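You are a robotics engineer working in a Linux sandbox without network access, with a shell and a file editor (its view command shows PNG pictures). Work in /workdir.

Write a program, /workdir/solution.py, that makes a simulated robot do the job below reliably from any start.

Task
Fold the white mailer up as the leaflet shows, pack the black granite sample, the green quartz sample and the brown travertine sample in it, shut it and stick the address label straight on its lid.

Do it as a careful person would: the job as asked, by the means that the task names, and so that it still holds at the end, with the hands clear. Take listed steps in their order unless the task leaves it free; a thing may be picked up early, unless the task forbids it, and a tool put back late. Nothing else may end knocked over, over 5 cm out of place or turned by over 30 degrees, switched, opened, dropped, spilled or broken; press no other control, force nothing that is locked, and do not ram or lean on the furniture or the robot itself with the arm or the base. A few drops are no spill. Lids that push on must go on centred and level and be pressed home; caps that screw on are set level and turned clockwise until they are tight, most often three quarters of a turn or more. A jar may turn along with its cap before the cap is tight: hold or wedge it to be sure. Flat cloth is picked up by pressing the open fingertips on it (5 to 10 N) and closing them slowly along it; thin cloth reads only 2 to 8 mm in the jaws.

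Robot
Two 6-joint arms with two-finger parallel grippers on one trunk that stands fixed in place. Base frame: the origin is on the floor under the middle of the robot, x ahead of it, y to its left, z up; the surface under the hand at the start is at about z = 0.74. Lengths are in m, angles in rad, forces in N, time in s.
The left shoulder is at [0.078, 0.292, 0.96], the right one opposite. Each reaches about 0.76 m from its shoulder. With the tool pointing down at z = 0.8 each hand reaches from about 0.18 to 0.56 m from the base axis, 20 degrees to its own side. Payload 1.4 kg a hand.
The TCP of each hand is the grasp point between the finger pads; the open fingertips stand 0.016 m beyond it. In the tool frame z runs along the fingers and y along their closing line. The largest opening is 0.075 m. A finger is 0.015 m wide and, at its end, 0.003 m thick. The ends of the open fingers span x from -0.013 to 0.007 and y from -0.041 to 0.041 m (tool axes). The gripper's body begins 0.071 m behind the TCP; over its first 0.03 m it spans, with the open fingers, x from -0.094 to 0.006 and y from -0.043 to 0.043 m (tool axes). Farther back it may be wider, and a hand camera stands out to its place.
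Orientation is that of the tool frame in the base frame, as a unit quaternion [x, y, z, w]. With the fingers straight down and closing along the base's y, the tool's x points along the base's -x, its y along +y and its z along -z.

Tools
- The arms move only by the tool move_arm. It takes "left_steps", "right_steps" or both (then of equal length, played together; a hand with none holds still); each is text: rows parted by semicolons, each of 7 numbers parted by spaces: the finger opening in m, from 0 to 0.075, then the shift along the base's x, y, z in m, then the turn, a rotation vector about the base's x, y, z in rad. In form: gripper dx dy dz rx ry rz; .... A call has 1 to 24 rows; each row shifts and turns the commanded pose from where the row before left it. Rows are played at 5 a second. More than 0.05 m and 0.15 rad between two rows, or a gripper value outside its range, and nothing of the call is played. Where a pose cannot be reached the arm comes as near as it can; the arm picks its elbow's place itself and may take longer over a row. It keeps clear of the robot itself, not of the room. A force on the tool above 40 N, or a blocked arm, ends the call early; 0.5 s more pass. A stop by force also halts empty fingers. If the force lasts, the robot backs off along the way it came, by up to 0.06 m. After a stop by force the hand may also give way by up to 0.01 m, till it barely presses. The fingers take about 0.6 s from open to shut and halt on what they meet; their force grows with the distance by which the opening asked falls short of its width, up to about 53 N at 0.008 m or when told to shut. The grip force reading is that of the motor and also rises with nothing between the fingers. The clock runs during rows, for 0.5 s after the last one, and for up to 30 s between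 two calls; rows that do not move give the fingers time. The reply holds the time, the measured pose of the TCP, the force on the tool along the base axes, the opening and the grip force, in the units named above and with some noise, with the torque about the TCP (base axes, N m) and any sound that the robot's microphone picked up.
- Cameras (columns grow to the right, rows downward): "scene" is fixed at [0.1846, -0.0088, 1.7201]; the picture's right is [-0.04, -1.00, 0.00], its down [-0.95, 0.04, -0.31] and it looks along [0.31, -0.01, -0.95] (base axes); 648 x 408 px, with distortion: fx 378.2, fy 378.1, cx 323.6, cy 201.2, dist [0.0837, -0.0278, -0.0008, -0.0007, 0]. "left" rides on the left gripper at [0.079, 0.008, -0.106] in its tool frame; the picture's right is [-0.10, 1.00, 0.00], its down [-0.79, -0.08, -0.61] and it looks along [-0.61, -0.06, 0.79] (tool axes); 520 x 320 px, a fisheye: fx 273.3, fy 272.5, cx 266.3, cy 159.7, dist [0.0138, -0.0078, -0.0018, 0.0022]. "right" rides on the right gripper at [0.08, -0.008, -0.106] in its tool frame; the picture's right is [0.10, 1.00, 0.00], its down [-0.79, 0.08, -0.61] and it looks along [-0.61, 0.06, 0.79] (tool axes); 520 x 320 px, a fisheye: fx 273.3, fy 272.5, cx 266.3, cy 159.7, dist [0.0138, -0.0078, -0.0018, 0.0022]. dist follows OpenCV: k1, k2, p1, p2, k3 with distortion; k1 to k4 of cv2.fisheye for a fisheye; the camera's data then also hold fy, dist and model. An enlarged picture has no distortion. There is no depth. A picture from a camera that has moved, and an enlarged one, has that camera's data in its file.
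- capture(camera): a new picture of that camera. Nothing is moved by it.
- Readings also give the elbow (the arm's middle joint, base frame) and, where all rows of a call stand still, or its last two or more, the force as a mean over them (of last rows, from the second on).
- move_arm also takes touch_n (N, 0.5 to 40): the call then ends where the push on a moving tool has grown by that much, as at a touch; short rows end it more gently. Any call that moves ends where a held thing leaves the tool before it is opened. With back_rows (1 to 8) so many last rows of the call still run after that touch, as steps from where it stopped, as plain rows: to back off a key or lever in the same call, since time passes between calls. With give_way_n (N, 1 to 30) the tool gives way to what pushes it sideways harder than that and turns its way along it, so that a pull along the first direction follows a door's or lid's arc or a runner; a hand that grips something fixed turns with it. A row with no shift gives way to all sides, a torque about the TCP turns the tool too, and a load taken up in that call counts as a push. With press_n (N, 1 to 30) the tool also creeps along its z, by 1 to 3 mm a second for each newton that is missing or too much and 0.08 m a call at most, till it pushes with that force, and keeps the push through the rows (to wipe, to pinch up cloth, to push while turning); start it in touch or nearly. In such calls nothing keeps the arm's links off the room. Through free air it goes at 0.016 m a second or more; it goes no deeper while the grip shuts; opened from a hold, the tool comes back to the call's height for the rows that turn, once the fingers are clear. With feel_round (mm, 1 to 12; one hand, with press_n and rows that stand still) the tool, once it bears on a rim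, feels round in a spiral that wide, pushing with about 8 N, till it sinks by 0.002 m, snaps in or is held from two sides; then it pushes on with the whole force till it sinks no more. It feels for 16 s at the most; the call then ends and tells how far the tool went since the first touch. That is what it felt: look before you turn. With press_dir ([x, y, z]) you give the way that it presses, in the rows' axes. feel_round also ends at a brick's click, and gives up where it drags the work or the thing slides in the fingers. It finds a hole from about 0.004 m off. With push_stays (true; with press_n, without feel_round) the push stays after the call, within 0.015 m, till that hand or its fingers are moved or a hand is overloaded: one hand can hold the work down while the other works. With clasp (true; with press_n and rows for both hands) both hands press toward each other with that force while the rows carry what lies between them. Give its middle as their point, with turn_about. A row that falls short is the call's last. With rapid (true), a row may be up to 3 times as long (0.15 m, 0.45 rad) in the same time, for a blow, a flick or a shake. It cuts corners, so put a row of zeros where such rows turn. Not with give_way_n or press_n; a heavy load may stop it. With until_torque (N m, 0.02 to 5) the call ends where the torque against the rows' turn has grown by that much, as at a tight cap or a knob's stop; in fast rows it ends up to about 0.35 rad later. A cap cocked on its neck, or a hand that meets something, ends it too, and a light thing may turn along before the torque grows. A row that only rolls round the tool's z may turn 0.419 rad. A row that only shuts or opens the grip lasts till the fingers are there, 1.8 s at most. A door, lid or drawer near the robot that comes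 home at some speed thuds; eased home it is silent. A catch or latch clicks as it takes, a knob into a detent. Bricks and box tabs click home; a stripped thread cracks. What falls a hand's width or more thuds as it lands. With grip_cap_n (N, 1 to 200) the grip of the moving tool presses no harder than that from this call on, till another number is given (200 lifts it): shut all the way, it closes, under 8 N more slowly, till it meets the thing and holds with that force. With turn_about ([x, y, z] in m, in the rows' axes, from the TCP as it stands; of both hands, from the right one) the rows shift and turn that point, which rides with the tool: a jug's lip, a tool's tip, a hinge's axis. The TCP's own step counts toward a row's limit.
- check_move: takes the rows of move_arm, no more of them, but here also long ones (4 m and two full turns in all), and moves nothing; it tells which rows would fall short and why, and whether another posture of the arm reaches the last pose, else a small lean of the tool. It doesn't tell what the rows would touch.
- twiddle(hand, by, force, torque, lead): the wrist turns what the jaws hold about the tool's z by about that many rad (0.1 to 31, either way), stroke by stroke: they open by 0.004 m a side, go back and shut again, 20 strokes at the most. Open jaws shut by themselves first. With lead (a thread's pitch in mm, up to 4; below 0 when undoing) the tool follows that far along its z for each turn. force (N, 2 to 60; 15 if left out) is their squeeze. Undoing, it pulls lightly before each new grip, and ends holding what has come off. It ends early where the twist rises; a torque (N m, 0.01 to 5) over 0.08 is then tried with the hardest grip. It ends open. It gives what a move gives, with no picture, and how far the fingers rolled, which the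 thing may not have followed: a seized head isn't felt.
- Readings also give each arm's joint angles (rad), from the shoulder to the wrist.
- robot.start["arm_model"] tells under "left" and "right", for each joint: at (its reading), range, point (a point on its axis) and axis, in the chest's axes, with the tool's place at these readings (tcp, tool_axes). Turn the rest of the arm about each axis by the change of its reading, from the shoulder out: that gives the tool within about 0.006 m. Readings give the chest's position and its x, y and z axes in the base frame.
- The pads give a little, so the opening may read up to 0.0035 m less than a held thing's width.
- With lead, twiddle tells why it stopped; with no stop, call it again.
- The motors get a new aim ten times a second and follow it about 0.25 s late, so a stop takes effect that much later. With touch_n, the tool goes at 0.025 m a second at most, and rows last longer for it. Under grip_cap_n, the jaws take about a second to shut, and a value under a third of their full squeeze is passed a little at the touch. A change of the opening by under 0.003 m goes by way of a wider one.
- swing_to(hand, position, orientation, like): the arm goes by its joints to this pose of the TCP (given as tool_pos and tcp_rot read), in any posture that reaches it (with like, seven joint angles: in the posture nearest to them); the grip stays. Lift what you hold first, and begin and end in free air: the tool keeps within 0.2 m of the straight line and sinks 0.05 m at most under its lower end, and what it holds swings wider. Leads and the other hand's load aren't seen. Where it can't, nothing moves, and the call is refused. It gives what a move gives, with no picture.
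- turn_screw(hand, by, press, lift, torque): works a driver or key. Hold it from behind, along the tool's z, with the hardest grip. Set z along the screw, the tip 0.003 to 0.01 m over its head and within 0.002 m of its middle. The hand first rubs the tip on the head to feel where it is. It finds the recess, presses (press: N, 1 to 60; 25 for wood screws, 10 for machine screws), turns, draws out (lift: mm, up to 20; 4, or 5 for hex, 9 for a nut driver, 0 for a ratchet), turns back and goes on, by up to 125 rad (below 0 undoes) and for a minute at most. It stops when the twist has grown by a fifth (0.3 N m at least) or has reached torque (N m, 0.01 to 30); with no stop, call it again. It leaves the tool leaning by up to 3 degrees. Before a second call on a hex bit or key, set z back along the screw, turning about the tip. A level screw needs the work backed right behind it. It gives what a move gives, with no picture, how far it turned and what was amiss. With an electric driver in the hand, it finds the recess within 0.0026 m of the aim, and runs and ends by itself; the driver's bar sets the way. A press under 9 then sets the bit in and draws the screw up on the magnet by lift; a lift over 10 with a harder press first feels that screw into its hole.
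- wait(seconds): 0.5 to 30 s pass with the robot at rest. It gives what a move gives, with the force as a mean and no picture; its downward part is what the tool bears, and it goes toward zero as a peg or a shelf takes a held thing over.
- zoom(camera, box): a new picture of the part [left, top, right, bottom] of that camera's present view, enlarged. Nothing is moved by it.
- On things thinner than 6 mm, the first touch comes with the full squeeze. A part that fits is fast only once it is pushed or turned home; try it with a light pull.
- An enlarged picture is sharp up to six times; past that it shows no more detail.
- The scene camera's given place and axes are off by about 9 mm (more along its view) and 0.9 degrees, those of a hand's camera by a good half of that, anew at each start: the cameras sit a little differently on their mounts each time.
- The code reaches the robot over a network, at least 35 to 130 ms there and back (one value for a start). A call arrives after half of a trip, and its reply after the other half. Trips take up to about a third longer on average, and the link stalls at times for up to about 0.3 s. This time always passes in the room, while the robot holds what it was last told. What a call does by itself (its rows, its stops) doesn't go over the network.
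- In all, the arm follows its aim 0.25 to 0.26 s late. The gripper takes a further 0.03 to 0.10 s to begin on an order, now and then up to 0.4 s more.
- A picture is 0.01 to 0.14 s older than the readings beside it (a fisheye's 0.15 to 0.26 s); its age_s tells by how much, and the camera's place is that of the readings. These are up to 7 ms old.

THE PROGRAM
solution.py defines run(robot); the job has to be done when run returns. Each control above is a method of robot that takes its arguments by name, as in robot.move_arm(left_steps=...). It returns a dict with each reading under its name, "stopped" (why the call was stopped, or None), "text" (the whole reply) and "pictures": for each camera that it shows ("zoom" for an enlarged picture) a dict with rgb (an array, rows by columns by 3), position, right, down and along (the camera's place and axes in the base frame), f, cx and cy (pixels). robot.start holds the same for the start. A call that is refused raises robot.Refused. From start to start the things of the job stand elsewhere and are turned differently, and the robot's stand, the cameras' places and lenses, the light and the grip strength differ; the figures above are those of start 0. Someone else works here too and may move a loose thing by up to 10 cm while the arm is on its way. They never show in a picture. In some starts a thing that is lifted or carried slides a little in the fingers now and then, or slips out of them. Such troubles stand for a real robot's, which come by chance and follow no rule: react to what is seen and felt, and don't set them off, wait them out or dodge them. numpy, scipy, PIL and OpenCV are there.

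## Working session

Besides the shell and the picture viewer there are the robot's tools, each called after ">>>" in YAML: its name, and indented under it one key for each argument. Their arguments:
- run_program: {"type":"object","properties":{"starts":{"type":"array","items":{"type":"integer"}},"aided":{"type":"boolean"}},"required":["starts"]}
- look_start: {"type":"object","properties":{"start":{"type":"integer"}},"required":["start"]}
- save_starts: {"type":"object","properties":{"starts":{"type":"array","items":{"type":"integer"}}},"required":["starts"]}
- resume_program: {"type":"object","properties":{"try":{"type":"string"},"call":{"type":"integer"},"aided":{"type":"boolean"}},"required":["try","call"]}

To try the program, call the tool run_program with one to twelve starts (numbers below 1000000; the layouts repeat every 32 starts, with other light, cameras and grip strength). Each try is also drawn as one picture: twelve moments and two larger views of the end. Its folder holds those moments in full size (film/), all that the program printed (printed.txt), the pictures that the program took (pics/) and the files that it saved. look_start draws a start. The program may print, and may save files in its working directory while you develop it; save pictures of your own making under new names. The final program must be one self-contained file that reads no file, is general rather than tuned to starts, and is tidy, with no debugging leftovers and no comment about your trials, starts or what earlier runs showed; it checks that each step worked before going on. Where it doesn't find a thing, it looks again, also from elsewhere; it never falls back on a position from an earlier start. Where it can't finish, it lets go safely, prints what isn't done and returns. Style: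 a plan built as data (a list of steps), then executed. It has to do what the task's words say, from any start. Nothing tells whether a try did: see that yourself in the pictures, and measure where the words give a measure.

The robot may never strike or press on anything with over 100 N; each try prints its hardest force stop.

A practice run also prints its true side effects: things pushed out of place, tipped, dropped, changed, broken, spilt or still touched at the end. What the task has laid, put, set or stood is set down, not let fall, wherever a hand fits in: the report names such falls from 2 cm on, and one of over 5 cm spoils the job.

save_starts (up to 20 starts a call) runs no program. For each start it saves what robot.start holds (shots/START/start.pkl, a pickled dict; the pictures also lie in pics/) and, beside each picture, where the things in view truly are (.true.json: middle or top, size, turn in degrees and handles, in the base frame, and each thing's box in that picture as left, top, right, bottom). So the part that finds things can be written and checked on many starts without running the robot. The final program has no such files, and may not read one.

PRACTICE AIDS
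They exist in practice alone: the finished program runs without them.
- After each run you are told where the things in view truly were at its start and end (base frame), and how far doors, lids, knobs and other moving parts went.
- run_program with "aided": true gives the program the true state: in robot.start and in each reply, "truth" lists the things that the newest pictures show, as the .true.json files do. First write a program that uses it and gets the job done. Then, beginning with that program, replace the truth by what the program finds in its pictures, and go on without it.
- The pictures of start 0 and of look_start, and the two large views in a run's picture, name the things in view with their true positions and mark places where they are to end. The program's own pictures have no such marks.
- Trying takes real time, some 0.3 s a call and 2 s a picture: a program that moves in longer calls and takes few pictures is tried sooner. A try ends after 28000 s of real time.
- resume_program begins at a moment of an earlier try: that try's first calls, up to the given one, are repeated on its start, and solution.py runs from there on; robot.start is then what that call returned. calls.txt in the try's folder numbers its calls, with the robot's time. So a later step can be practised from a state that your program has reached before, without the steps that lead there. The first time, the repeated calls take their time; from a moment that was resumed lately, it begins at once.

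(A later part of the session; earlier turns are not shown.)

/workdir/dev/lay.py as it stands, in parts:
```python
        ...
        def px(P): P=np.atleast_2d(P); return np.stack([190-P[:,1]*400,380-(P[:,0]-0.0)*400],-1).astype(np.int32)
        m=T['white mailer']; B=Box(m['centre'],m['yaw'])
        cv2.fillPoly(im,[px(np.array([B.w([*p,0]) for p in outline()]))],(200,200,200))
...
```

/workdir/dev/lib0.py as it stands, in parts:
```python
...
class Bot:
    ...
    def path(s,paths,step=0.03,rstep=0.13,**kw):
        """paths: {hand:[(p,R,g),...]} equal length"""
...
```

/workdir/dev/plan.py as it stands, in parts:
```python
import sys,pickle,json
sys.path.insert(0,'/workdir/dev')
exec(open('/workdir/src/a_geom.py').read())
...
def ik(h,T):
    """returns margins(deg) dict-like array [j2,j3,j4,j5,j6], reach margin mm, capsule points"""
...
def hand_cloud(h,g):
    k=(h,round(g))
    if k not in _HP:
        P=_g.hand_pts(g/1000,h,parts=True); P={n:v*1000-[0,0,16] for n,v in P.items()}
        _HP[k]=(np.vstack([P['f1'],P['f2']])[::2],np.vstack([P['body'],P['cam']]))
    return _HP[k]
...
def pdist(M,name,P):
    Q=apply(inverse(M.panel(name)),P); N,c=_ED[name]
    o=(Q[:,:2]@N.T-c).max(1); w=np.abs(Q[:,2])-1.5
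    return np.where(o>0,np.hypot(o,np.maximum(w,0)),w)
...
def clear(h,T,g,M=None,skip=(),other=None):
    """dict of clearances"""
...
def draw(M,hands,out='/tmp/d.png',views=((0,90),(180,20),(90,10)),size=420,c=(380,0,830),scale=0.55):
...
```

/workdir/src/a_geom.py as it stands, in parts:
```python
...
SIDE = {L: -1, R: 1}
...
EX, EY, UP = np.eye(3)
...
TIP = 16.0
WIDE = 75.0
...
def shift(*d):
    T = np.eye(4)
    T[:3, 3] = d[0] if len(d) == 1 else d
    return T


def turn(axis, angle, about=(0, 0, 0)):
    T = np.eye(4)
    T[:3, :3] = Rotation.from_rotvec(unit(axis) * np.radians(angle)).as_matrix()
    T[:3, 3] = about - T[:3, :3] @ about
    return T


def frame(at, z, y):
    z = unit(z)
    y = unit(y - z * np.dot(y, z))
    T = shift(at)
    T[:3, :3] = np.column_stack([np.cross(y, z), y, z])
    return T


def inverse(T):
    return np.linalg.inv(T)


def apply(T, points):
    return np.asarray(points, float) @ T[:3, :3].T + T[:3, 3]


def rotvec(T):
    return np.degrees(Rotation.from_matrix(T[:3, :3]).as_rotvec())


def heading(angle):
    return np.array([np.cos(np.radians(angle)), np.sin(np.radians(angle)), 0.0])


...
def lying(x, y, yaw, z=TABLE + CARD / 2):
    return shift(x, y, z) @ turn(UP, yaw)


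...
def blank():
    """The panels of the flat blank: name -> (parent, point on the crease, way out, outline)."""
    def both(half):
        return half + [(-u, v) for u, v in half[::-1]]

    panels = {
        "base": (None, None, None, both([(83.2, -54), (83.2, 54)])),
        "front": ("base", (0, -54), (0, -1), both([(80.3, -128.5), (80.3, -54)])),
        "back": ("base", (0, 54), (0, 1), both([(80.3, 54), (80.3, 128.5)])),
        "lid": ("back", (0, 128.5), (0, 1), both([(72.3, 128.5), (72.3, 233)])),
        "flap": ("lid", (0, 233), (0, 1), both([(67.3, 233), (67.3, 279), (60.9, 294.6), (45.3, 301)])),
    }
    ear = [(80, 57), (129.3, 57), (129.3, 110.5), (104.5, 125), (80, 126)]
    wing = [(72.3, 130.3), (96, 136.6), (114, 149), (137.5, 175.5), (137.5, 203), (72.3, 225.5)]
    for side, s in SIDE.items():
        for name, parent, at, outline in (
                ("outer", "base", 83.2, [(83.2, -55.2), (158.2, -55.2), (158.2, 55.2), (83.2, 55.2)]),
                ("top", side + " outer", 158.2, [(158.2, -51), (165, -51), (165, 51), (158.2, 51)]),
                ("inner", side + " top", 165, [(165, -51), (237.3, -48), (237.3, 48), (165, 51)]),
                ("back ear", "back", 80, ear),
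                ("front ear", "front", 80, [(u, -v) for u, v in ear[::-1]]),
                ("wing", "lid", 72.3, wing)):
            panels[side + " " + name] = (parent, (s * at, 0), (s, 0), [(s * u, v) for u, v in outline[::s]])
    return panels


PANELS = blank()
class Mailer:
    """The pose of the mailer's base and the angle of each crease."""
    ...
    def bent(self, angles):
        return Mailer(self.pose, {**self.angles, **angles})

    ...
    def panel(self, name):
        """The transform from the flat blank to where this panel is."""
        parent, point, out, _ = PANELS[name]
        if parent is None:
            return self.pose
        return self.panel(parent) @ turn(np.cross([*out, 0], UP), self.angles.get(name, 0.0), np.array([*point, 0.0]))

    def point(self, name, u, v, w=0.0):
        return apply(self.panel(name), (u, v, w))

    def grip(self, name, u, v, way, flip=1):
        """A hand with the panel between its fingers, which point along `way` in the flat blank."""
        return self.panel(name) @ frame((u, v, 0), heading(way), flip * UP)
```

```bash
cd /workdir; cat > src/b_arms.py <<'E'


# ---------------------------------------------------------------- the arms

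SHOULDER = {L: np.array([60.0, 300, 960]), R: np.array([60.0, -300, 960])}
UPPER_ARM, FOREARM, WRIST_LINK = 264.0, np.array([245.0, 60.0]), 74.0
WRIST = np.array([-44.0, 0, -182.3])


class Trouble(Exception):
    """A step did not work out."""


def joints_for(hand, T):
    """The arm's joint angles (rad) for a hand pose, and how many degrees they keep from their ends."""
    wrist = apply(T, WRIST) - SHOULDER[hand]
    swing = np.arctan2(wrist[1], wrist[0])
    out = heading(np.degrees(swing))
    z = T[:3, 2]
    sideways = np.arcsin(np.clip(z @ np.cross(UP, out), -1, 1))
    pitch = np.arctan2(-z[2], z @ out)
    top = np.sin(pitch) * out + np.cos(pitch) * UP
    roll = np.arctan2(np.cross(T[:3, 0], top) @ z, -T[:3, 0] @ top)
    far = wrist @ out - 20 - WRIST_LINK * np.cos(pitch)
    high = wrist[2] + WRIST_LINK * np.sin(pitch)
    span, lower = np.hypot(far, high), np.linalg.norm(FOREARM)
    lift = np.arctan2(far, high) - np.arccos(np.clip((UPPER_ARM ** 2 + span ** 2 - lower ** 2) / (2 * UPPER_ARM * span), -1, 1))
    slope = np.arctan2(UPPER_ARM * np.cos(lift) - high, far - UPPER_ARM * np.sin(lift)) + np.arctan2(FOREARM[1], FOREARM[0])
    q = np.array([swing, lift, slope - lift + np.pi / 2, pitch - slope, sideways, roll])
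    spare = np.array([170, 103, 86.5, 88, 88, 118]) - np.abs(np.degrees(q) - [0, 15, 88.5, 0, 0, 0])
    return q, min(spare.min(), UPPER_ARM + lower - 8 - span)


def pose_for(hand, q):
    out = heading(np.degrees(q[0]))

    def axes(slope):
        return np.cos(slope) * out - np.sin(slope) * UP, np.sin(slope) * out + np.cos(slope) * UP

    slope = q[1] + q[2] - np.pi / 2
    along, top = axes(slope + q[3])
    wrist = SHOULDER[hand] + 20 * out + UPPER_ARM * axes(q[1])[1] + FOREARM @ axes(slope) + WRIST_LINK * along
    z = np.cos(q[4]) * along + np.sin(q[4]) * np.cross(UP, out)
    return frame(wrist, z, np.cross(top, z)) @ turn(UP, np.degrees(q[5])) @ shift(-WRIST)


class Arms:
    """Moves the hands through poses and keeps track of what they were last told."""

    def __init__(self, robot):
        self.robot = robot
        self.reply = robot.start
        self.aim = {hand: self.pose(hand) for hand in SIDE}
        self.gap = {hand: min(WIDE, self.opening(hand)) for hand in SIDE}

    def pose(self, hand):
        T = shift(1000 * np.array(self.reply[hand + "_tool_pos"]))
        T[:3, :3] = Rotation.from_quat(self.reply[hand + "_tcp_rot"]).as_matrix()
        return T @ shift(0, 0, TIP)

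    def opening(self, hand):
        return 1000 * self.reply[hand + "_opening"]

    def force(self, hand):
        return np.array(self.reply[hand + "_wrist_force"])

    def _rows(self, paths, gaps, step):
        rows = {hand: [] for hand in paths}
        for i in range(len(next(iter(paths.values())))):
            legs = {}
            for hand, poses in paths.items():
                a, b = (T @ shift(0, 0, -TIP) for T in (poses[i - 1] if i else self.aim[hand], poses[i]))
                legs[hand] = np.r_[(b - a)[:3, 3] / 1000, np.radians(rotvec(b @ inverse(a)))]
            size = max(max(np.linalg.norm(leg[:3]) * 1000, np.linalg.norm(leg[3:]) * 220) for leg in legs.values())
            count = max(1, int(np.ceil(size / step)))
            for hand, leg in legs.items():
                gap = np.broadcast_to(gaps.get(hand, self.gap[hand]), len(paths[hand]))[i]
                rows[hand] += [" ".join("%.6f" % x for x in (gap / 1000, *leg / count))] * count
        return rows

    def move(self, paths, gaps=None, step=30, **options):
        """Runs the hands through their lists of poses; True where a touch or a force ended it."""
        gaps = gaps or {}
        rows = self._rows(paths, gaps, step)
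        for hand in gaps:
            self.gap[hand] = np.ravel(gaps[hand])[-1]
        for first in range(0, len(next(iter(rows.values()))), 24):
            self.reply = self.robot.move_arm(**{hand + "_steps": ";".join(rows[hand][first:first + 24]) for hand in rows}, **options)
            short = "out of reach" in self.reply["text"]
            if self.reply["stopped"] or short:
                self.aim.update({hand: self.pose(hand) for hand in paths})
                if short or "touch_n" not in options:
                    raise Trouble(self.reply["stopped"] or "a pose is out of reach")
                return True
        self.aim.update({hand: poses[-1] for hand, poses in paths.items()})
        return False

    def go(self, hand, *poses, gap=None, **options):
        return self.move({hand: poses}, None if gap is None else {hand: gap}, **options)

    def swing(self, goals, gaps=None):
        """Goes by the joints, so that no wrist runs into its end on the way."""
        ends = {hand: (joints_for(hand, self.aim[hand])[0], joints_for(hand, T)[0]) for hand, T in goals.items()}
        count = 1 + int(max(np.abs(b - a).max() for a, b in ends.values()) / 0.25)
        self.move({hand: [pose_for(hand, a + (b - a) * (i + 1) / count) for i in range(count)] for hand, (a, b) in ends.items()}, gaps)

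    def jaws(self, hand, gap, **options):
        self.go(hand, *[self.aim[hand]] * 3, gap=gap, **options)

    def settle(self, goals, rounds=1):
        """Makes up for what the soft joints fall short of the goals."""
        for _ in range(rounds):
            self.move({hand: [T @ inverse(self.pose(hand)) @ self.aim[hand]] for hand, T in goals.items()})

    def unload(self, hand):
        """Takes the place of a hand that bears nothing as what it was told."""
        self.aim[hand] = self.pose(hand)

    def press(self, hand, force):
        """Lets a hand that touches something bear down on it from now on."""
        self.go(hand, *[self.aim[hand]] * 8, press_n=force, press_dir=[0, 0, -1], push_stays=True)
        self.unload(hand)
E
cat > dev/aid.py <<'E'
import sys; sys.path.insert(0,'/workdir/dev')
from plan import *
exec(open('/workdir/src/b_arms.py').read())
NAMES={'front wall':'front','back wall':'back','lid':'lid'}
for s_ in SIDE: NAMES.update({s_+' outer wall':s_+' outer',s_+' wall top':s_+' top',s_+' inner wall':s_+' inner',s_+' front ear':s_+' front ear',s_+' back ear':s_+' back ear',s_+' lid wing':s_+' wing'})
MID={'base':(0,0),'front':(0,-91.3),'back':(0,91.3),'lid':(0,181),'flap':(0,266)}
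for s_,k_ in SIDE.items(): MID.update({s_+' outer':(k_*121,0),s_+' top':(k_*161.8,0),s_+' inner':(k_*202,0),s_+' front ear':(k_*104,-90.2),s_+' back ear':(k_*104,90.2),s_+' wing':(k_*99.3,181)})
def pname(n):
    n=n.replace('white mailer ','')
    return NAMES.get(n,'flap' if 'flap' in n else None)
class Truth:
    def __init__(s): s.M=None; s.things={}
    def __call__(s,reply):
        T={t['name']:t for t in reply.get('truth',[])}; s.things.update(T); s.seen=set()
        m=T.get('white mailer')
        if s.M is None: s.M=Mailer(lying(*(1000*np.array(m['centre'][:2])),m['yaw']))
        A=dict(s.M.angles); obs=[]
        for n,t in T.items():
            k=pname(n)
            if k and 'now' in t: A[k]=t['now']; obs.append((k,t)); s.seen.add(k)
        M0=Mailer(np.eye(4),A); P=[];Q=[]
        def known(k): return k=='base' or (k in s.seen and known(PANELS[k][0]))
        for k,t in obs:
            if known(k): P.append(M0.point(k,*MID[k])); Q.append(np.array(t['centre'])*1000+[0,0,0.3])
        if m and 'lid' not in s.seen and False: P.append(np.zeros(3)); Q.append(np.array(m['centre'])*1000)
        if len(P)>=3:
            P=np.array(P);Q=np.array(Q); r=Rotation.align_vectors(Q-Q.mean(0),P-P.mean(0))[0].as_matrix()
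            X=np.eye(4); X[:3,:3]=r; X[:3,3]=Q.mean(0)-r@P.mean(0); s.err=np.abs(apply(X,P)-Q).max()
        else: X=s.M.pose; s.err=-1
        s.M=Mailer(X,A); return s.M
def euler(T): return Rotation.from_matrix(T[:3,:3]).as_euler('ZXY',degrees=True)
def posed(x,y,z,yaw,pitch=0,roll=0): return shift(x,y,z)@turn(UP,yaw)@turn(EX,pitch)@turn(EY,roll)
def sh(n): return ''.join(w[0] for w in n.split()).upper() if ' ' in n else n
def f1(v,n=0): return '('+' '.join('%.*f'%(n,x) for x in v)+')'
class Dev:
    def __init__(s,robot):
        sys.stdout=open('log.txt','w',buffering=1); s.a=Arms(robot); s.T=Truth(); s.r=robot
        if 'truth' in robot.start: s.T(robot.start)
    def M(s): return s.T(s.a.reply)
    def box(s,tag=''):
        M=s.M(); snd=[l for l in s.a.reply['text'].split('\n') if 'sound' in l or 'click' in l or 'thud' in l]
        print('  ',tag,'t=%.0f'%s.a.reply.get('time_s',0),f1(M.pose[:3,3]),f1(euler(M.pose)),'e%.0f'%s.T.err,' '.join('%s=%.0f%s'%(sh(k),v,'' if k in s.T.seen else '?') for k,v in sorted(M.angles.items()) if abs(v)>0.7),*snd)
    def hand(s,h,tag='',M=None):
        a=s.a; P=a.pose(h); D=P@inverse(a.aim[h])
        print(tag,h[0].upper(),f1(P[:3,3]),'d',f1(P[:3,3]-a.aim[h][:3,3]),f1(rotvec(D)),'F',f1(a.force(h)),'g%.1f'%a.opening(h))
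    def inhand(s,h,name):
        X=inverse(s.M().panel(name))@s.a.pose(h)
        print('   ',h,'in',name,f1(X[:3,3]),'z',f1(X[:3,2],2),'y',f1(X[:3,1],2))
E
cat > solution.py <<'E'
import sys; sys.path.insert(0,'/workdir/dev')
from aid import *
def down(x,y,z): return frame((x,y,z),-UP,EY)
def first(D,M):
    a=D.a
    a.swing({L:down(300,330,930),R:down(330,-230,930)},{R:0})
    H=M.pose@frame((35,0,1.5),(-0.35,0,-1),-EX)
    a.swing({R:shift(0,0,50)@H}); a.go(R,shift(0,0,15)@H); a.go(R,shift(0,0,-15)@H,touch_n=7); a.press(R,20); D.hand(R,'hold')
    g=60
    def P(s,h,lean,skew,yaw,cx=-6):
        return M.pose@shift(-237.3+s,0,h-1.5)@turn(EY,-lean)@turn(UP,-yaw)@turn(EX,skew)@frame((0,0,0),-UP,EX*-1)@shift(-cx,-g/2,0)
    print(P(0,0,0,0,0))
    a.swing({L:P(-14,60,12,-4,10)},{L:g}); a.unload(L); a.go(L,P(-14,15,12,-4,10)); a.go(L,P(-14,-15,12,-4,10),touch_n=6)
    z0=(a.pose(L)-P(-14,0,12,-4,10))[2,3]; print('z0',z0)
    S=shift(0,0,z0)
    a.go(L,*[S@P(*x) for x in [(20,-1,12,-4,10),(23,30,12,-4,10)]],step=6); D.box('lift')
    a.go(L,*[S@P(*x) for x in [(23,30,12,30,10),(23,30,12,30,-10),(23,30,25,0,-10,6),(23,30,45,0,0,6)]],step=14); D.box('walk')
    a.go(L,S@P(45,28,45,0,0,6),step=10); D.box('in')
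    def G(o,t): return M.bent({'left outer':o,'left top':t,'left inner':t}).grip('left inner',-194,0,0,FL)
    FL=1 if (M.grip('left inner',0,0,0,1)[:3,0]@a.pose(L)[:3,0])>0 else -1; print('flip',FL)
    a.go(L,G(22,13)@shift(0,-FL*-15,0) if False else G(22,13),gap=25,step=10); D.box('pre'); a.jaws(L,0); D.box('grip'); D.inhand(L,'left inner'); D.hand(L)
    a.go(L,*[G(o,t) for o,t in ((15,25),(8,37),(3,48),(2,58))],step=20); D.box('curl'); D.hand(L); D.inhand(L,'left inner')
    a.go(L,*[G(o,t) for o,t in ((3,45),(3,33),(3,23))],step=20); D.box('back')
    a.go(R,shift(0,0,60)@a.aim[R]); a.swing({R:down(300,-330,950)}); D.box('free')
    return FL
def run(robot):
    D=Dev(robot); a=D.a; M=D.M(); D.box()
    FL=first(D,M)
    C=M.bent({'left outer':-4,'left top':14,'left inner':14})
    def at(T): return C.at(T).grip('left inner',-194,0,0,FL)
    a.go(L,at(shift(0,0,120)@M.pose),step=20); D.box('up'); D.hand(L); D.inhand(L,'left inner')
    for T in (posed(420,-40,900,-80),posed(420,-40,920,-80,-20),posed(420,-40,900,-80,40)):
        print(joints_for(L,at(T)))
        a.swing({L:at(T)}); D.box('pose'); D.hand(L); D.inhand(L,'left inner'); robot.capture(camera='scene')
    robot.wait(seconds=10)
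    a.swing({L:at(shift(0,0,100)@M.pose)}); a.go(L,at(M.pose)); D.box('down'); D.inhand(L,'left inner')
E
python3 - <<'E'
import sys; sys.path.insert(0,'/workdir/dev')
from aid import *
T=frame((380,100,800),(0.3,-0.5,-0.7),(1,0.2,0.3)); q,m=joints_for(L,T); print(np.degrees(q),m,ik(L,T)[:2],np.abs(pose_for(L,q)-T).max())
M=Mailer(lying(388,-75,-77)); g=60
def P(s,h,lean,skew,yaw,cx=-6):
    return M.pose@shift(-237.3+s,0,h-1.5)@turn(EY,-lean)@turn(UP,-yaw)@turn(EX,skew)@frame((0,0,0),-UP,EX*-1)@shift(-cx,-g/2,0)
np.set_printoptions(precision=2)
for x in ((0,0,0,0,0),(0,0,12,0,0),(0,0,0,30,0),(0,0,0,0,10)): print(inverse(M.pose)@P(*x), ik(L,P(*x))[:2])
H=M.pose@frame((35,0,1.5),(-0.35,0,-1),-EX); print(ik(R,H)[:2])
E
```

```text
[-27.6299  14.1128 138.5922  -8.116  -19.4827  50.5089] 36.40783736755276 (array([-27.6299,  14.1233, 138.5879,  -8.1223, -19.4827,  50.5089]), np.float64(36.41208714614709)) 1.1368683772161603e-13
[[   0.    -1.     0.  -207.3]
 [  -1.    -0.     0.    -6. ]
 [   0.     0.    -1.    -1.5]
 [   0.     0.     0.     1. ]] (array([-27.32,  36.6 , 111.31,  32.09,   0.  , -40.32]), np.float64(55.9064377953195))
[[   0.     -0.98    0.21 -207.96]
 [  -1.      0.     -0.     -6.  ]
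 [   0.     -0.21   -0.98    4.74]
 [   0.      0.      0.      1.  ]] (array([-22.28,  31.29, 120.53,  21.18,  -9.77, -35.88]), np.float64(54.47420076703298))
[[   0.     -1.     -0.   -207.3 ]
 [  -0.87   -0.      0.5    -5.2 ]
 [  -0.5     0.     -0.87   -4.5 ]
 [   0.      0.      0.      1.  ]] (array([-39.64,  24.99, 136.22,  -0.51,  23.42, -48.61]), np.float64(38.78434120265837))
[[  -0.17   -0.98    0.   -208.8 ]
 [  -0.98    0.17    0.    -11.12]
 [   0.      0.     -1.     -1.5 ]
 [   0.      0.      0.      1.  ]] (array([-28.67,  36.54, 111.41,  32.05,   0.  , -31.67]), np.float64(55.952635956804265))
(array([19.91, 46.84, 93.87, 36.88, 19.14,  7.32]), np.float64(51.120142474451264))
```

>>> run_program:
  starts: [12]
  aided: true

```text
start 12: the program ran to its end; ended at 62 s after 28 calls; force stops 0; side effects: sample box left inner is still touched; sample granite is still touched; picture: runs/025_start12/film.png
truly, at the start (base frame, m): white mailer middle [0.388, -0.075, 0.741], turned -77.0 degrees; black granite sample middle [0.343, 0.238, 0.748], turned 100.0 degrees; white mailer inside top [0.392, -0.074, 0.743], turned -77.0 degrees; green quartz sample middle [0.49, 0.26, 0.748], turned -29.0 degrees; brown travertine sample middle [0.6, 0.201, 0.748], turned 55.0 degrees; address label middle [0.621, -0.328, 0.8], turned -96.0 degrees; white mailer front wall middle [0.299, -0.095, 0.741], turned to -0.0 degrees (shut 90.0, open 0.0); white mailer left inner wall middle [0.342, 0.122, 0.741], turned to 0.0 degrees (shut 90.0, open 0.0); white mailer left wall top middle [0.351, 0.083, 0.741], turned to 0.0 degrees (shut 90.0, open 0.0); white mailer right front ear middle [0.323, -0.197, 0.741], turned to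 -0.0 degrees (shut 90.0, open 0.0); white mailer left front ear middle [0.277, 0.006, 0.741], turned to -0.0 degrees (shut 90.0, open 0.0); white mailer left outer wall middle [0.361, 0.043, 0.741], turned to -0.0 degrees (shut 90.0, open 0.0); white mailer right outer wall middle [0.415, -0.193, 0.741], turned to -0.0 degrees (shut 90.0, open 0.0); white mailer left back ear middle [0.452, 0.047, 0.741], turned to 0.0 degrees (shut 90.0, open 0.0); white mailer back wall middle [0.477, -0.054, 0.741], turned to -0.0 degrees (shut 90.0, open 0.0); white mailer right wall top middle [0.424, -0.233, 0.741], turned to 0.0 degrees (shut 90.0, open 0.0)
truly, at the end (base frame, m): white mailer middle [0.385, -0.079, 0.744], turned -78.0 degrees; black granite sample middle [0.344, 0.234, 0.754], turned 100.0 degrees; white mailer inside top [0.389, -0.079, 0.745], turned -78.0 degrees; green quartz sample middle [0.49, 0.26, 0.748], turned -29.0 degrees; brown travertine sample middle [0.6, 0.201, 0.748], turned 55.0 degrees; address label middle [0.621, -0.328, 0.8], turned -96.0 degrees; white mailer left inner wall middle [0.344, 0.115, 0.766], turned to 10.2 degrees (shut 90.0, open 0.0); white mailer left wall top middle [0.351, 0.079, 0.752], turned to 5.1 degrees (shut 90.0, open 0.0); white mailer left outer wall middle [0.36, 0.039, 0.748], turned to 5.1 degrees (shut 90.0, open 0.0); white mailer left back ear middle [0.451, 0.041, 0.743], turned to 0.0 degrees (shut 90.0, open 0.0); white mailer left front ear middle [0.275, 0.003, 0.747], turned to 0.0 degrees (shut 90.0, open 0.0); white mailer left lid wing middle [0.541, 0.056, 0.743], turned to 0.0 degrees (shut 90.0, open 0.0); white mailer back wall middle [0.475, -0.06, 0.742], turned to 0.9 degrees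 (shut 90.0, open 0.0); white mailer front wall middle [0.296, -0.099, 0.746], turned to 0.0 degrees (shut 90.0, open 0.0); white mailer right front ear middle [0.319, -0.2, 0.746], turned to 1.2 degrees (shut 90.0, open 0.0); white mailer right inner wall middle [0.427, -0.277, 0.744], turned to 1.0 degrees (shut 90.0, open 0.0)
truly, parts that move: white mailer front wall turns from 90 (shut) to 0 (open) degrees: -0 at the start, -0 to -0 on the way, 0 at the end; white mailer left inner wall turns from 90 (shut) to 0 (open) degrees: 0 at the start, -3.9 to 93.8 on the way, 10.2 at the end; white mailer left wall top turns from 90 (shut) to 0 (open) degrees: 0 at the start, 0 to 18.7 on the way, 5.1 at the end; white mailer right front ear turns from 90 (shut) to 0 (open) degrees: -0 at the start, -0 to 1.2 on the way, 1.2 at the end; white mailer left front ear turns from 90 (shut) to 0 (open) degrees: -0 at the start, -0 to -0 on the way, 0 at the end; white mailer left outer wall turns from 90 (shut) to 0 (open) degrees: -0 at the start, -0 to 21.1 on the way, 5.1 at the end; white mailer right outer wall turns from 90 (shut) to 0 (open) degrees: -0 at the start, -0 to 0.1 on the way, 0 at the end; white mailer left back ear turns from 90 (shut) to 0 (open) degrees: 0 at the start, 0 to 0 on the way, 0 at the end
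```

```bash
cd /workdir; R=$(ls -d runs/* | tail -1); echo $R; cat $R/log.txt; ls $R/pics
```

```text
runs/025_start12
    t=0 (388 -75 741) (-77 0 0) e1 
hold R (394 -109 739) d (0 0 0) (0 0 -0) F (3 -6 21) g0.0
[[ -0.9743  -0.2251   0.     335.2687]
 [ -0.2251   0.9743  -0.     125.7452]
 [ -0.      -0.      -1.     739.8   ]
 [  0.       0.       0.       1.    ]]
z0 0.23755201997209952
   lift t=18 (388 -75 742) (-77 -0 0) e1 LI=7 LO=4 LT=7
   walk t=25 (388 -75 742) (-77 -0 -0) e1 LI=7 LO=8 LT=7
   in t=27 (388 -74 742) (-77 -0 0) e1 LI=8 LO=13 LT=8
flip -1
   pre t=28 (388 -75 742) (-77 -0 0) e1 LI=9 LO=20 LT=9
   grip t=29 (387 -73 742) (-77 -0 -0) e1 LI=14 LO=21 LT=13
    left in left inner (-193 -1 2) z (1.00 0.00 -0.00) y (-0.00 0.00 -1.00)
 L (348 98 795) d (0 -0 -0) (0 -0 -0) F (2 0 1) g2.2
   curl t=33 (387 -73 742) (-77 -0 -0) e1 LI=94 LO=6 LT=19
 L (354 72 778) d (-0 3 2) (1 -0 -0) F (-6 4 2) g2.2
    left in left inner (-194 -1 1) z (1.00 0.01 0.00) y (0.00 -0.01 -1.00)
   back t=36 (387 -72 742) (-77 -0 -0) e1 LI=41 LO=2 LT=6
   free t=40 (387 -73 742) (-77 -0 -0) e1 LI=41 LO=2 LT=6
   up t=42 (386 -66 801) (-77 -1 16) e1 LI=2 LO=6 LT=1 RI=1
 L (344 112 867) d (-0 0 -2) (1 1 0) F (0 -0 1) g2.2
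    left in left inner (-194 -0 0) z (1.00 0.00 0.00) y (0.00 0.01 -1.00)
(array([ 0.0584,  0.3915,  2.0588,  0.4366, -1.137 , -0.2793]), np.float64(22.852509348261393))
   pose t=43 (420 -25 825) (-79 -1 22) e0 LI=-4 LO=5 LT=1 RI=1
 L (387 148 905) d (0 -0 -3) (1 0 0) F (-1 -0 -1) g2.2
    left in left inner (-193 -1 -1) z (1.00 -0.00 -0.00) y (-0.00 0.01 -1.00)
(array([ 0.0664,  0.5507,  1.7992,  0.8952, -1.1764, -0.267 ]), np.float64(20.598159876885546))
   pose t=45 (398 -29 851) (-80 -19 22) e1 back=2 LI=-3 LO=5 LT=1 RI=1
 L (390 150 924) d (1 1 -3) (1 -1 -0) F (-3 -1 0) g2.2
    left in left inner (-193 -1 -2) z (1.00 -0.00 -0.00) y (-0.00 0.00 -1.00)
(array([ 0.0323,  0.1144,  2.5196, -0.387 , -1.0497, -0.2199]), np.float64(27.858102381288802))
   pose t=48 (459 -19 845) (-79 38 19) e1 LI=-2 LO=6 LT=2 RFE=1 RI=1?
 L (380 147 904) d (-2 0 -2) (0 1 1) F (3 0 -2) g2.2
    left in left inner (-194 1 3) z (1.00 -0.00 0.00) y (0.00 0.02 -1.00)
   down t=62 (385 -79 744) (-78 -1 0) e1 back=1 LI=10 LO=5 LT=5 RFE=1 RI=1
    left in left inner (-194 -2 -2) z (1.00 0.00 -0.00) y (-0.00 0.01 -1.00)
000_left.json
000_left.png
000_right.json
000_right.png
000_scene.json
000_scene.png
028_scene.json
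028_scene.png
030_scene.json
030_scene.png
032_scene.json
032_scene.png
```

```bash
cd /workdir; cat runs/025_start12/calls.txt | cut -c1-110 | head -30
```

```text
1 2.0 s move_arm
2 4.5 s move_arm
3 5.5 s move_arm
4 7.3 s move_arm
5 9.5 s move_arm
6 11.9 s move_arm
7 12.9 s move_arm
8 14.6 s move_arm
9 17.6 s move_arm
10 23.0 s move_arm
11 25.4 s move_arm
12 26.6 s move_arm
13 27.6 s move_arm
14 29.0 s move_arm
15 32.8 s move_arm
16 36.3 s move_arm
17 37.3 s move_arm
18 40.3 s move_arm
19 41.9 s move_arm
20 43.1 s move_arm
21 43.2 s capture
22 44.6 s move_arm
23 44.7 s capture
24 47.9 s move_arm
25 48.0 s capture
26 58.6 s wait
27 60.4 s move_arm
28 61.8 s move_arm
```

View /workdir/runs/025_start12/pics/028_scene.png

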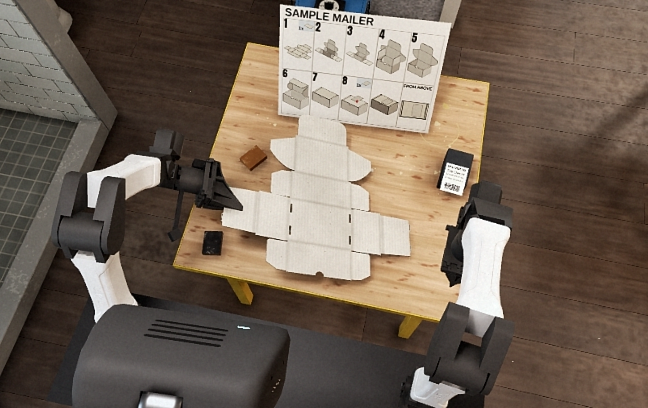

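```bash
cd /workdir; cp solution.py dev/s025.py; cat > solution.py <<'E'
import sys; sys.path.insert(0,'/workdir/dev')
from aid import *
def down(x,y,z): return frame((x,y,z),-UP,EY)
def run(robot):
    D=Dev(robot); a=D.a; D.T.M=Mailer(lying(387,-73,-77)); M=D.M().at(lying(387,-73,-77)); a.gap[L]=0; a.gap[R]=0
    def pr(tag):
        m=D.M(); A=m.angles; print(tag,'LO %.1f LT %.1f LI %.1f'%(A['left outer'],A['left top'],A['left inner']),'z %.0f roll %.1f'%(m.pose[2,3],euler(m.pose)[2]),'tq',a.reply['left_torque'],f1(a.force(L)),'' if 'left top' in D.T.seen else '?')
    def G(o,t): return M.bent({'left outer':o,'left top':t,'left inner':t}).grip('left inner',-194,0,0,-1)
    a.go(R,shift(0,0,60)@a.aim[R]); a.swing({R:down(300,-330,950)}); pr('free')
    for t in (20,25,30,35,40,45,50,55,60,55,50,45,40,35):
        a.go(L,G(3,t)); pr(t)
    a.jaws(L,30); pr('open'); a.jaws(L,0); pr('shut')
    for t in (30,25,20,15,10):
        a.go(L,shift(0,0,(35-t)*1.0)@G(3,t)); pr(t)
    a.jaws(L,40); pr('open')
E
```

```text
(no output)
```

>>> resume_program:
  try: "025_start12"
  call: 14
  aided: true

```text
start 12: the program ran to its end; ended at 57 s after 24 calls; force stops 0; side effects: none; picture: runs/026_start12/film.png
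truly, at the start (base frame, m): white mailer middle [0.388, -0.075, 0.741], turned -77.0 degrees; black granite sample middle [0.343, 0.238, 0.748], turned 100.0 degrees; white mailer inside top [0.392, -0.074, 0.743], turned -77.0 degrees; green quartz sample middle [0.49, 0.26, 0.748], turned -29.0 degrees; brown travertine sample middle [0.6, 0.201, 0.748], turned 55.0 degrees; address label middle [0.621, -0.328, 0.8], turned -96.0 degrees; white mailer front wall middle [0.299, -0.095, 0.741], turned to -0.0 degrees (shut 90.0, open 0.0); white mailer left inner wall middle [0.342, 0.122, 0.741], turned to 0.0 degrees (shut 90.0, open 0.0); white mailer left wall top middle [0.351, 0.083, 0.741], turned to 0.0 degrees (shut 90.0, open 0.0); white mailer right front ear middle [0.323, -0.197, 0.741], turned to -0.0 degrees (shut 90.0, open 0.0); white mailer left front ear middle [0.277, 0.006, 0.741], turned to -0.0 degrees (shut 90.0, open 0.0); white mailer left outer wall middle [0.361, 0.043, 0.741], turned to -0.0 degrees (shut 90.0, open 0.0); white mailer right outer wall middle [0.415, -0.193, 0.741], turned to -0.0 degrees (shut 90.0, open 0.0); white mailer left back ear middle [0.452, 0.047, 0.741], turned to 0.0 degrees (shut 90.0, open 0.0); white mailer back wall middle [0.477, -0.054, 0.741], turned to -0.0 degrees (shut 90.0, open 0.0); white mailer right wall top middle [0.424, -0.233, 0.741], turned to 0.0 degrees (shut 90.0, open 0.0)
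truly, at the end (base frame, m): white mailer middle [0.39, -0.066, 0.742], turned -76.0 degrees; black granite sample middle [0.343, 0.238, 0.748], turned 100.0 degrees; white mailer inside top [0.394, -0.065, 0.743], turned -76.0 degrees; green quartz sample middle [0.49, 0.26, 0.748], turned -29.0 degrees; brown travertine sample middle [0.6, 0.201, 0.748], turned 55.0 degrees; address label middle [0.621, -0.328, 0.8], turned -96.0 degrees; white mailer left inner wall middle [0.344, 0.12, 0.777], turned to 35.8 degrees (shut 90.0, open 0.0); white mailer left wall top middle [0.351, 0.091, 0.751], turned to 0.1 degrees (shut 90.0, open 0.0); white mailer left outer wall middle [0.361, 0.051, 0.746], turned to 6.9 degrees (shut 90.0, open 0.0); white mailer left back ear middle [0.452, 0.057, 0.742], turned to 0.0 degrees (shut 90.0, open 0.0); white mailer left front ear middle [0.278, 0.013, 0.742], turned to 0.1 degrees (shut 90.0, open 0.0); white mailer left lid wing middle [0.541, 0.074, 0.742], turned to 0.0 degrees (shut 90.0, open 0.0); white mailer back wall middle [0.479, -0.044, 0.742], turned to -0.2 degrees (shut 90.0, open 0.0); white mailer front wall middle [0.301, -0.088, 0.742], turned to 0.0 degrees (shut 90.0, open 0.0); white mailer right front ear middle [0.327, -0.189, 0.742], turned to 0.5 degrees (shut 90.0, open 0.0); white mailer right inner wall middle [0.438, -0.262, 0.743], turned to 0.4 degrees (shut 90.0, open 0.0)
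truly, parts that move: white mailer front wall turns from 90 (shut) to 0 (open) degrees: -0 at the start, -0 to -0 on the way, 0 at the end; white mailer left inner wall turns from 90 (shut) to 0 (open) degrees: 0 at the start, 0 to 103.4 on the way, 35.8 at the end; white mailer left wall top turns from 90 (shut) to 0 (open) degrees: 0 at the start, -4 to 14.8 on the way, 0.1 at the end; white mailer right front ear turns from 90 (shut) to 0 (open) degrees: -0 at the start, -0 to 0.5 on the way, 0.5 at the end; white mailer left front ear turns from 90 (shut) to 0 (open) degrees: -0 at the start, -0 to 0.1 on the way, 0.1 at the end; white mailer left outer wall turns from 90 (shut) to 0 (open) degrees: -0 at the start, -0 to 21.1 on the way, 6.9 at the end; white mailer right outer wall turns from 90 (shut) to 0 (open) degrees: -0 at the start, -0 to 0.1 on the way, 0 at the end; white mailer left back ear turns from 90 (shut) to 0 (open) degrees: 0 at the start, 0 to 0 on the way, 0 at the end
```

```bash
cd /workdir; R=$(ls -d runs/* | tail -1); echo $R; cat $R/log.txt
```

```text
runs/026_start12
free LO 20.7 LT 13.6 LI 13.7 z 742 roll -0.0 tq [-0.09, -0.1, 0.02] (1 0 0) 
20 LO 6.5 LT 14.8 LI 20.4 z 742 roll -0.0 tq [-0.07, -0.11, 0.0] (0 1 3) 
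25 LO 5.8 LT 14.7 LI 30.9 z 742 roll -0.1 tq [-0.12, -0.12, -0.03] (-3 2 2) 
30 LO 5.7 LT 14.5 LI 41.5 z 742 roll 0.1 tq [-0.11, -0.14, -0.05] (-2 2 1) 
35 LO 5.5 LT 14.5 LI 52.1 z 742 roll -0.0 tq [-0.04, -0.13, -0.03] (-2 2 2) 
40 LO 6.0 LT 14.1 LI 61.9 z 742 roll -0.0 tq [-0.11, -0.08, -0.01] (-1 2 0) 
45 LO 6.2 LT 13.2 LI 72.5 z 742 roll 0.0 tq [-0.12, -0.08, -0.07] (-3 2 2) 
50 LO 6.0 LT 12.6 LI 83.6 z 742 roll 0.1 tq [-0.07, -0.08, 0.0] (-2 3 2) 
55 LO 6.4 LT 12.0 LI 94.3 z 743 roll -0.1 tq [-0.02, -0.06, -0.03] (2 -2 -0) 
60 LO 6.1 LT 11.6 LI 103.4 z 742 roll 0.1 tq [-0.09, -0.15, -0.01] (-5 4 1) 
55 LO 5.2 LT 8.2 LI 98.1 z 742 roll -0.1 tq [-0.01, -0.05, 0.01] (3 -4 -0) 
50 LO 4.7 LT 6.9 LI 89.9 z 742 roll -0.1 tq [0.01, -0.08, 0.0] (-1 1 -0) 
45 LO 5.5 LT 5.6 LI 80.5 z 742 roll 0.0 tq [-0.01, -0.06, -0.01] (2 -2 0) 
40 LO 5.3 LT 4.2 LI 72.0 z 742 roll -0.1 tq [-0.01, -0.01, 0.01] (3 -2 0) 
35 LO 5.3 LT 3.0 LI 63.4 z 742 roll -0.1 tq [0.04, 0.02, 0.1] (3 -1 0) 
open LO 5.4 LT 1.3 LI 52.4 z 742 roll -0.0 tq [0.01, -0.01, 0.0] (1 0 0) 
shut LO 6.6 LT 3.9 LI 61.2 z 742 roll -0.1 tq [0.0, -0.05, 0.01] (-1 1 -0) 
30 LO 7.9 LT 1.6 LI 52.1 z 743 roll 0.3 tq [0.08, 0.03, 0.08] (2 -1 -0) 
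25 LO 8.0 LT 0.1 LI 42.6 z 745 roll 1.4 tq [0.04, 0.02, 0.01] (2 0 -1) 
20 LO 8.0 LT -1.4 LI 33.2 z 747 roll 2.1 tq [0.08, 0.02, 0.04] (-1 -0 2) 
15 LO 7.6 LT -2.8 LI 24.4 z 750 roll 2.8 tq [0.07, 0.02, 0.04] (-2 -1 2) 
10 LO 6.7 LT -4.0 LI 16.0 z 753 roll 3.5 tq [0.1, 0.06, 0.07] (-1 -0 1) 
open LO 6.9 LT 0.1 LI 35.8 z 742 roll -0.0 tq [0.03, 0.0, 0.03] (0 0 -0) 
```

```bash
cd /workdir
cat > /tmp/p2.py <<'E'
import sys; sys.path.insert(0,'/workdir/dev')
from aid import *
def stat(M,name,crease,angs,tip,way,flip,skip):
    w=(1e9,'');
    for a in angs:
        m=M.bent({crease:a}); T=m.grip(name,*tip,way,flip); F,B=hand_cloud(R,3); F=apply(T,F); B=apply(T,B); W=apply(T,[(-44,0,-182),(-44,0,-220)])
        for n in PANELS:
            d=min(pdist(m,n,B).min(),pdist(m,n,W).min()-38)
            if n not in skip: d=min(d,pdist(m,n,F).min())
            if d<w[0]: w=(d,n,a)
    return w
M=Mailer(np.eye(4))
def show(title,M,name,crease,angs,tips,ways,skip):
    print(title)
    for tip in tips:
        for flip in (1,-1):
            print('  ',tip,flip,' '.join('%d:%.0f%s@%d'%(way,*(lambda w:(w[0],sh(w[1]),w[2]))(stat(M,name,crease,angs,tip,way,flip,skip))) for way in ways))
A=(0,40,80,110,135,155)
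show('flap',M,'flap','flap',A+(165,),[(40,275)],(165,180,195,210,225,240,270),('flap',))
show('front',M,'front','front',A,[(40,-98),(70,-98),(100,-98)],(90,105,120,135,150,165),('front','right front ear'))
show('lid',M.bent({'flap':100,'front':95}),'right wing','lid',(0,-50,-110),[(100,182)],(135,150,165,180,195,210),('right wing','lid'))
show('back',M.bent({'flap':100,'front':95,'lid':-55}),'back','back',A,[(100,95),(75,95)],(165,180,195,210,225,240),('back','right back ear'))
M2=M.bent({'flap':100,'front':90,'back':90,'lid':-55})
for s,k in SIDE.items():
  for e,j in (('front',-1),('back',1)):
    n=s+' '+e+' ear'
    show(n,M2,n,n,A,[(k*112,j*98)],[-90*j+k*j*-x for x in (-40,-20,0,20,40,60)],(n,))
E
python3 /tmp/p2.py
```

```text
flap
   (40, 275) 1 165:-1RW@110 180:-1RW@165 195:-1RBE@165 210:-1RW@165 225:-1back@165 240:-1back@165 270:-0back@165
   (40, 275) -1 165:-2RW@0 180:-2RW@0 195:-1RW@135 210:-1RW@165 225:-1RW@155 240:-1RBE@165 270:-0back@165
front
   (40, -98) 1 90:6back@155 105:-1RO@155 120:-1RT@155 135:-1RO@135 150:-1RO@135 165:-19RI@155
   (40, -98) -1 90:6back@155 105:4back@155 120:1back@155 135:-1RO@155 150:-1RI@155 165:-1RO@155
   (70, -98) 1 90:6back@155 105:-1RO@155 120:-1RI@155 135:-1RI@135 150:-1RI@135 165:-10RI@155
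   (70, -98) -1 90:6back@155 105:4RBE@155 120:1RBE@155 135:-1RO@155 150:-1RI@155 165:-1RO@155
   (100, -98) 1 90:6RBE@155 105:-0RI@155 120:-1RI@155 135:-1RI@135 150:-1RI@135 165:-2RI@0
   (100, -98) -1 90:6back@155 105:4RBE@155 120:2RO@155 135:-1RO@155 150:-1RO@155 165:-1RI@155
lid
   (100, 182) 1 135:-1RI@0 150:2RI@0 165:4RI@0 180:31RO@-110 195:26RW@-50 210:26RW@0
   (100, 182) -1 135:-40RI@0 150:-33RI@0 165:3RBE@0 180:13RO@-50 195:24RO@-110 210:25RW@0
back
   (100, 95) 1 165:-1RI@155 180:0RI@155 195:-0RI@155 210:-1RFE@155 225:-1RFE@155 240:-1RFE@155
   (100, 95) -1 165:-11RI@0 180:-2RI@0 195:-2RI@0 210:-1RI@110 225:-1RI@155 240:-1RI@155
   (75, 95) 1 165:-10RI@155 180:-1RO@155 195:-1RFE@155 210:-1RFE@155 225:-1RFE@155 240:-1RFE@155
   (75, 95) -1 165:-36RI@0 180:-18RI@155 195:-7RI@155 210:-1RI@110 225:-1RI@155 240:-1RO@155
left front ear
   (-112, -98) 1 130:-2front@0 110:-1front@110 90:-1front@155 70:3front@155 50:-1lid@135 30:-38flap@110
   (-112, -98) -1 130:-1front@135 110:3front@155 90:8front@155 70:-13flap@110 50:-39flap@110 30:-36RW@135
left back ear
   (-112, 98) 1 -130:-9flap@40 -110:-1lid@40 -90:-0flap@40 -70:0front@110 -50:-1LFE@80 -30:-7RFE@155
   (-112, 98) -1 -130:-31flap@40 -110:-20flap@40 -90:-1LW@155 -70:2flap@135 -50:5front@135 -30:-1back@155
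right front ear
   (112, -98) 1 50:-1front@135 70:3front@155 90:8front@155 110:-13flap@110 130:-39flap@110 150:-36LW@135
   (112, -98) -1 50:-2front@0 70:-1front@110 90:-1front@155 110:2RW@80 130:-1lid@110 150:-38flap@110
right back ear
   (112, 98) 1 -50:-31flap@40 -70:-20flap@40 -90:-1RW@155 -110:2flap@135 -130:5RW@0 -150:-1back@155
   (112, 98) -1 -50:-9flap@40 -70:-1flap@80 -90:-1flap@80 -110:0front@110 -130:-1RFE@80 -150:-7LFE@155
```

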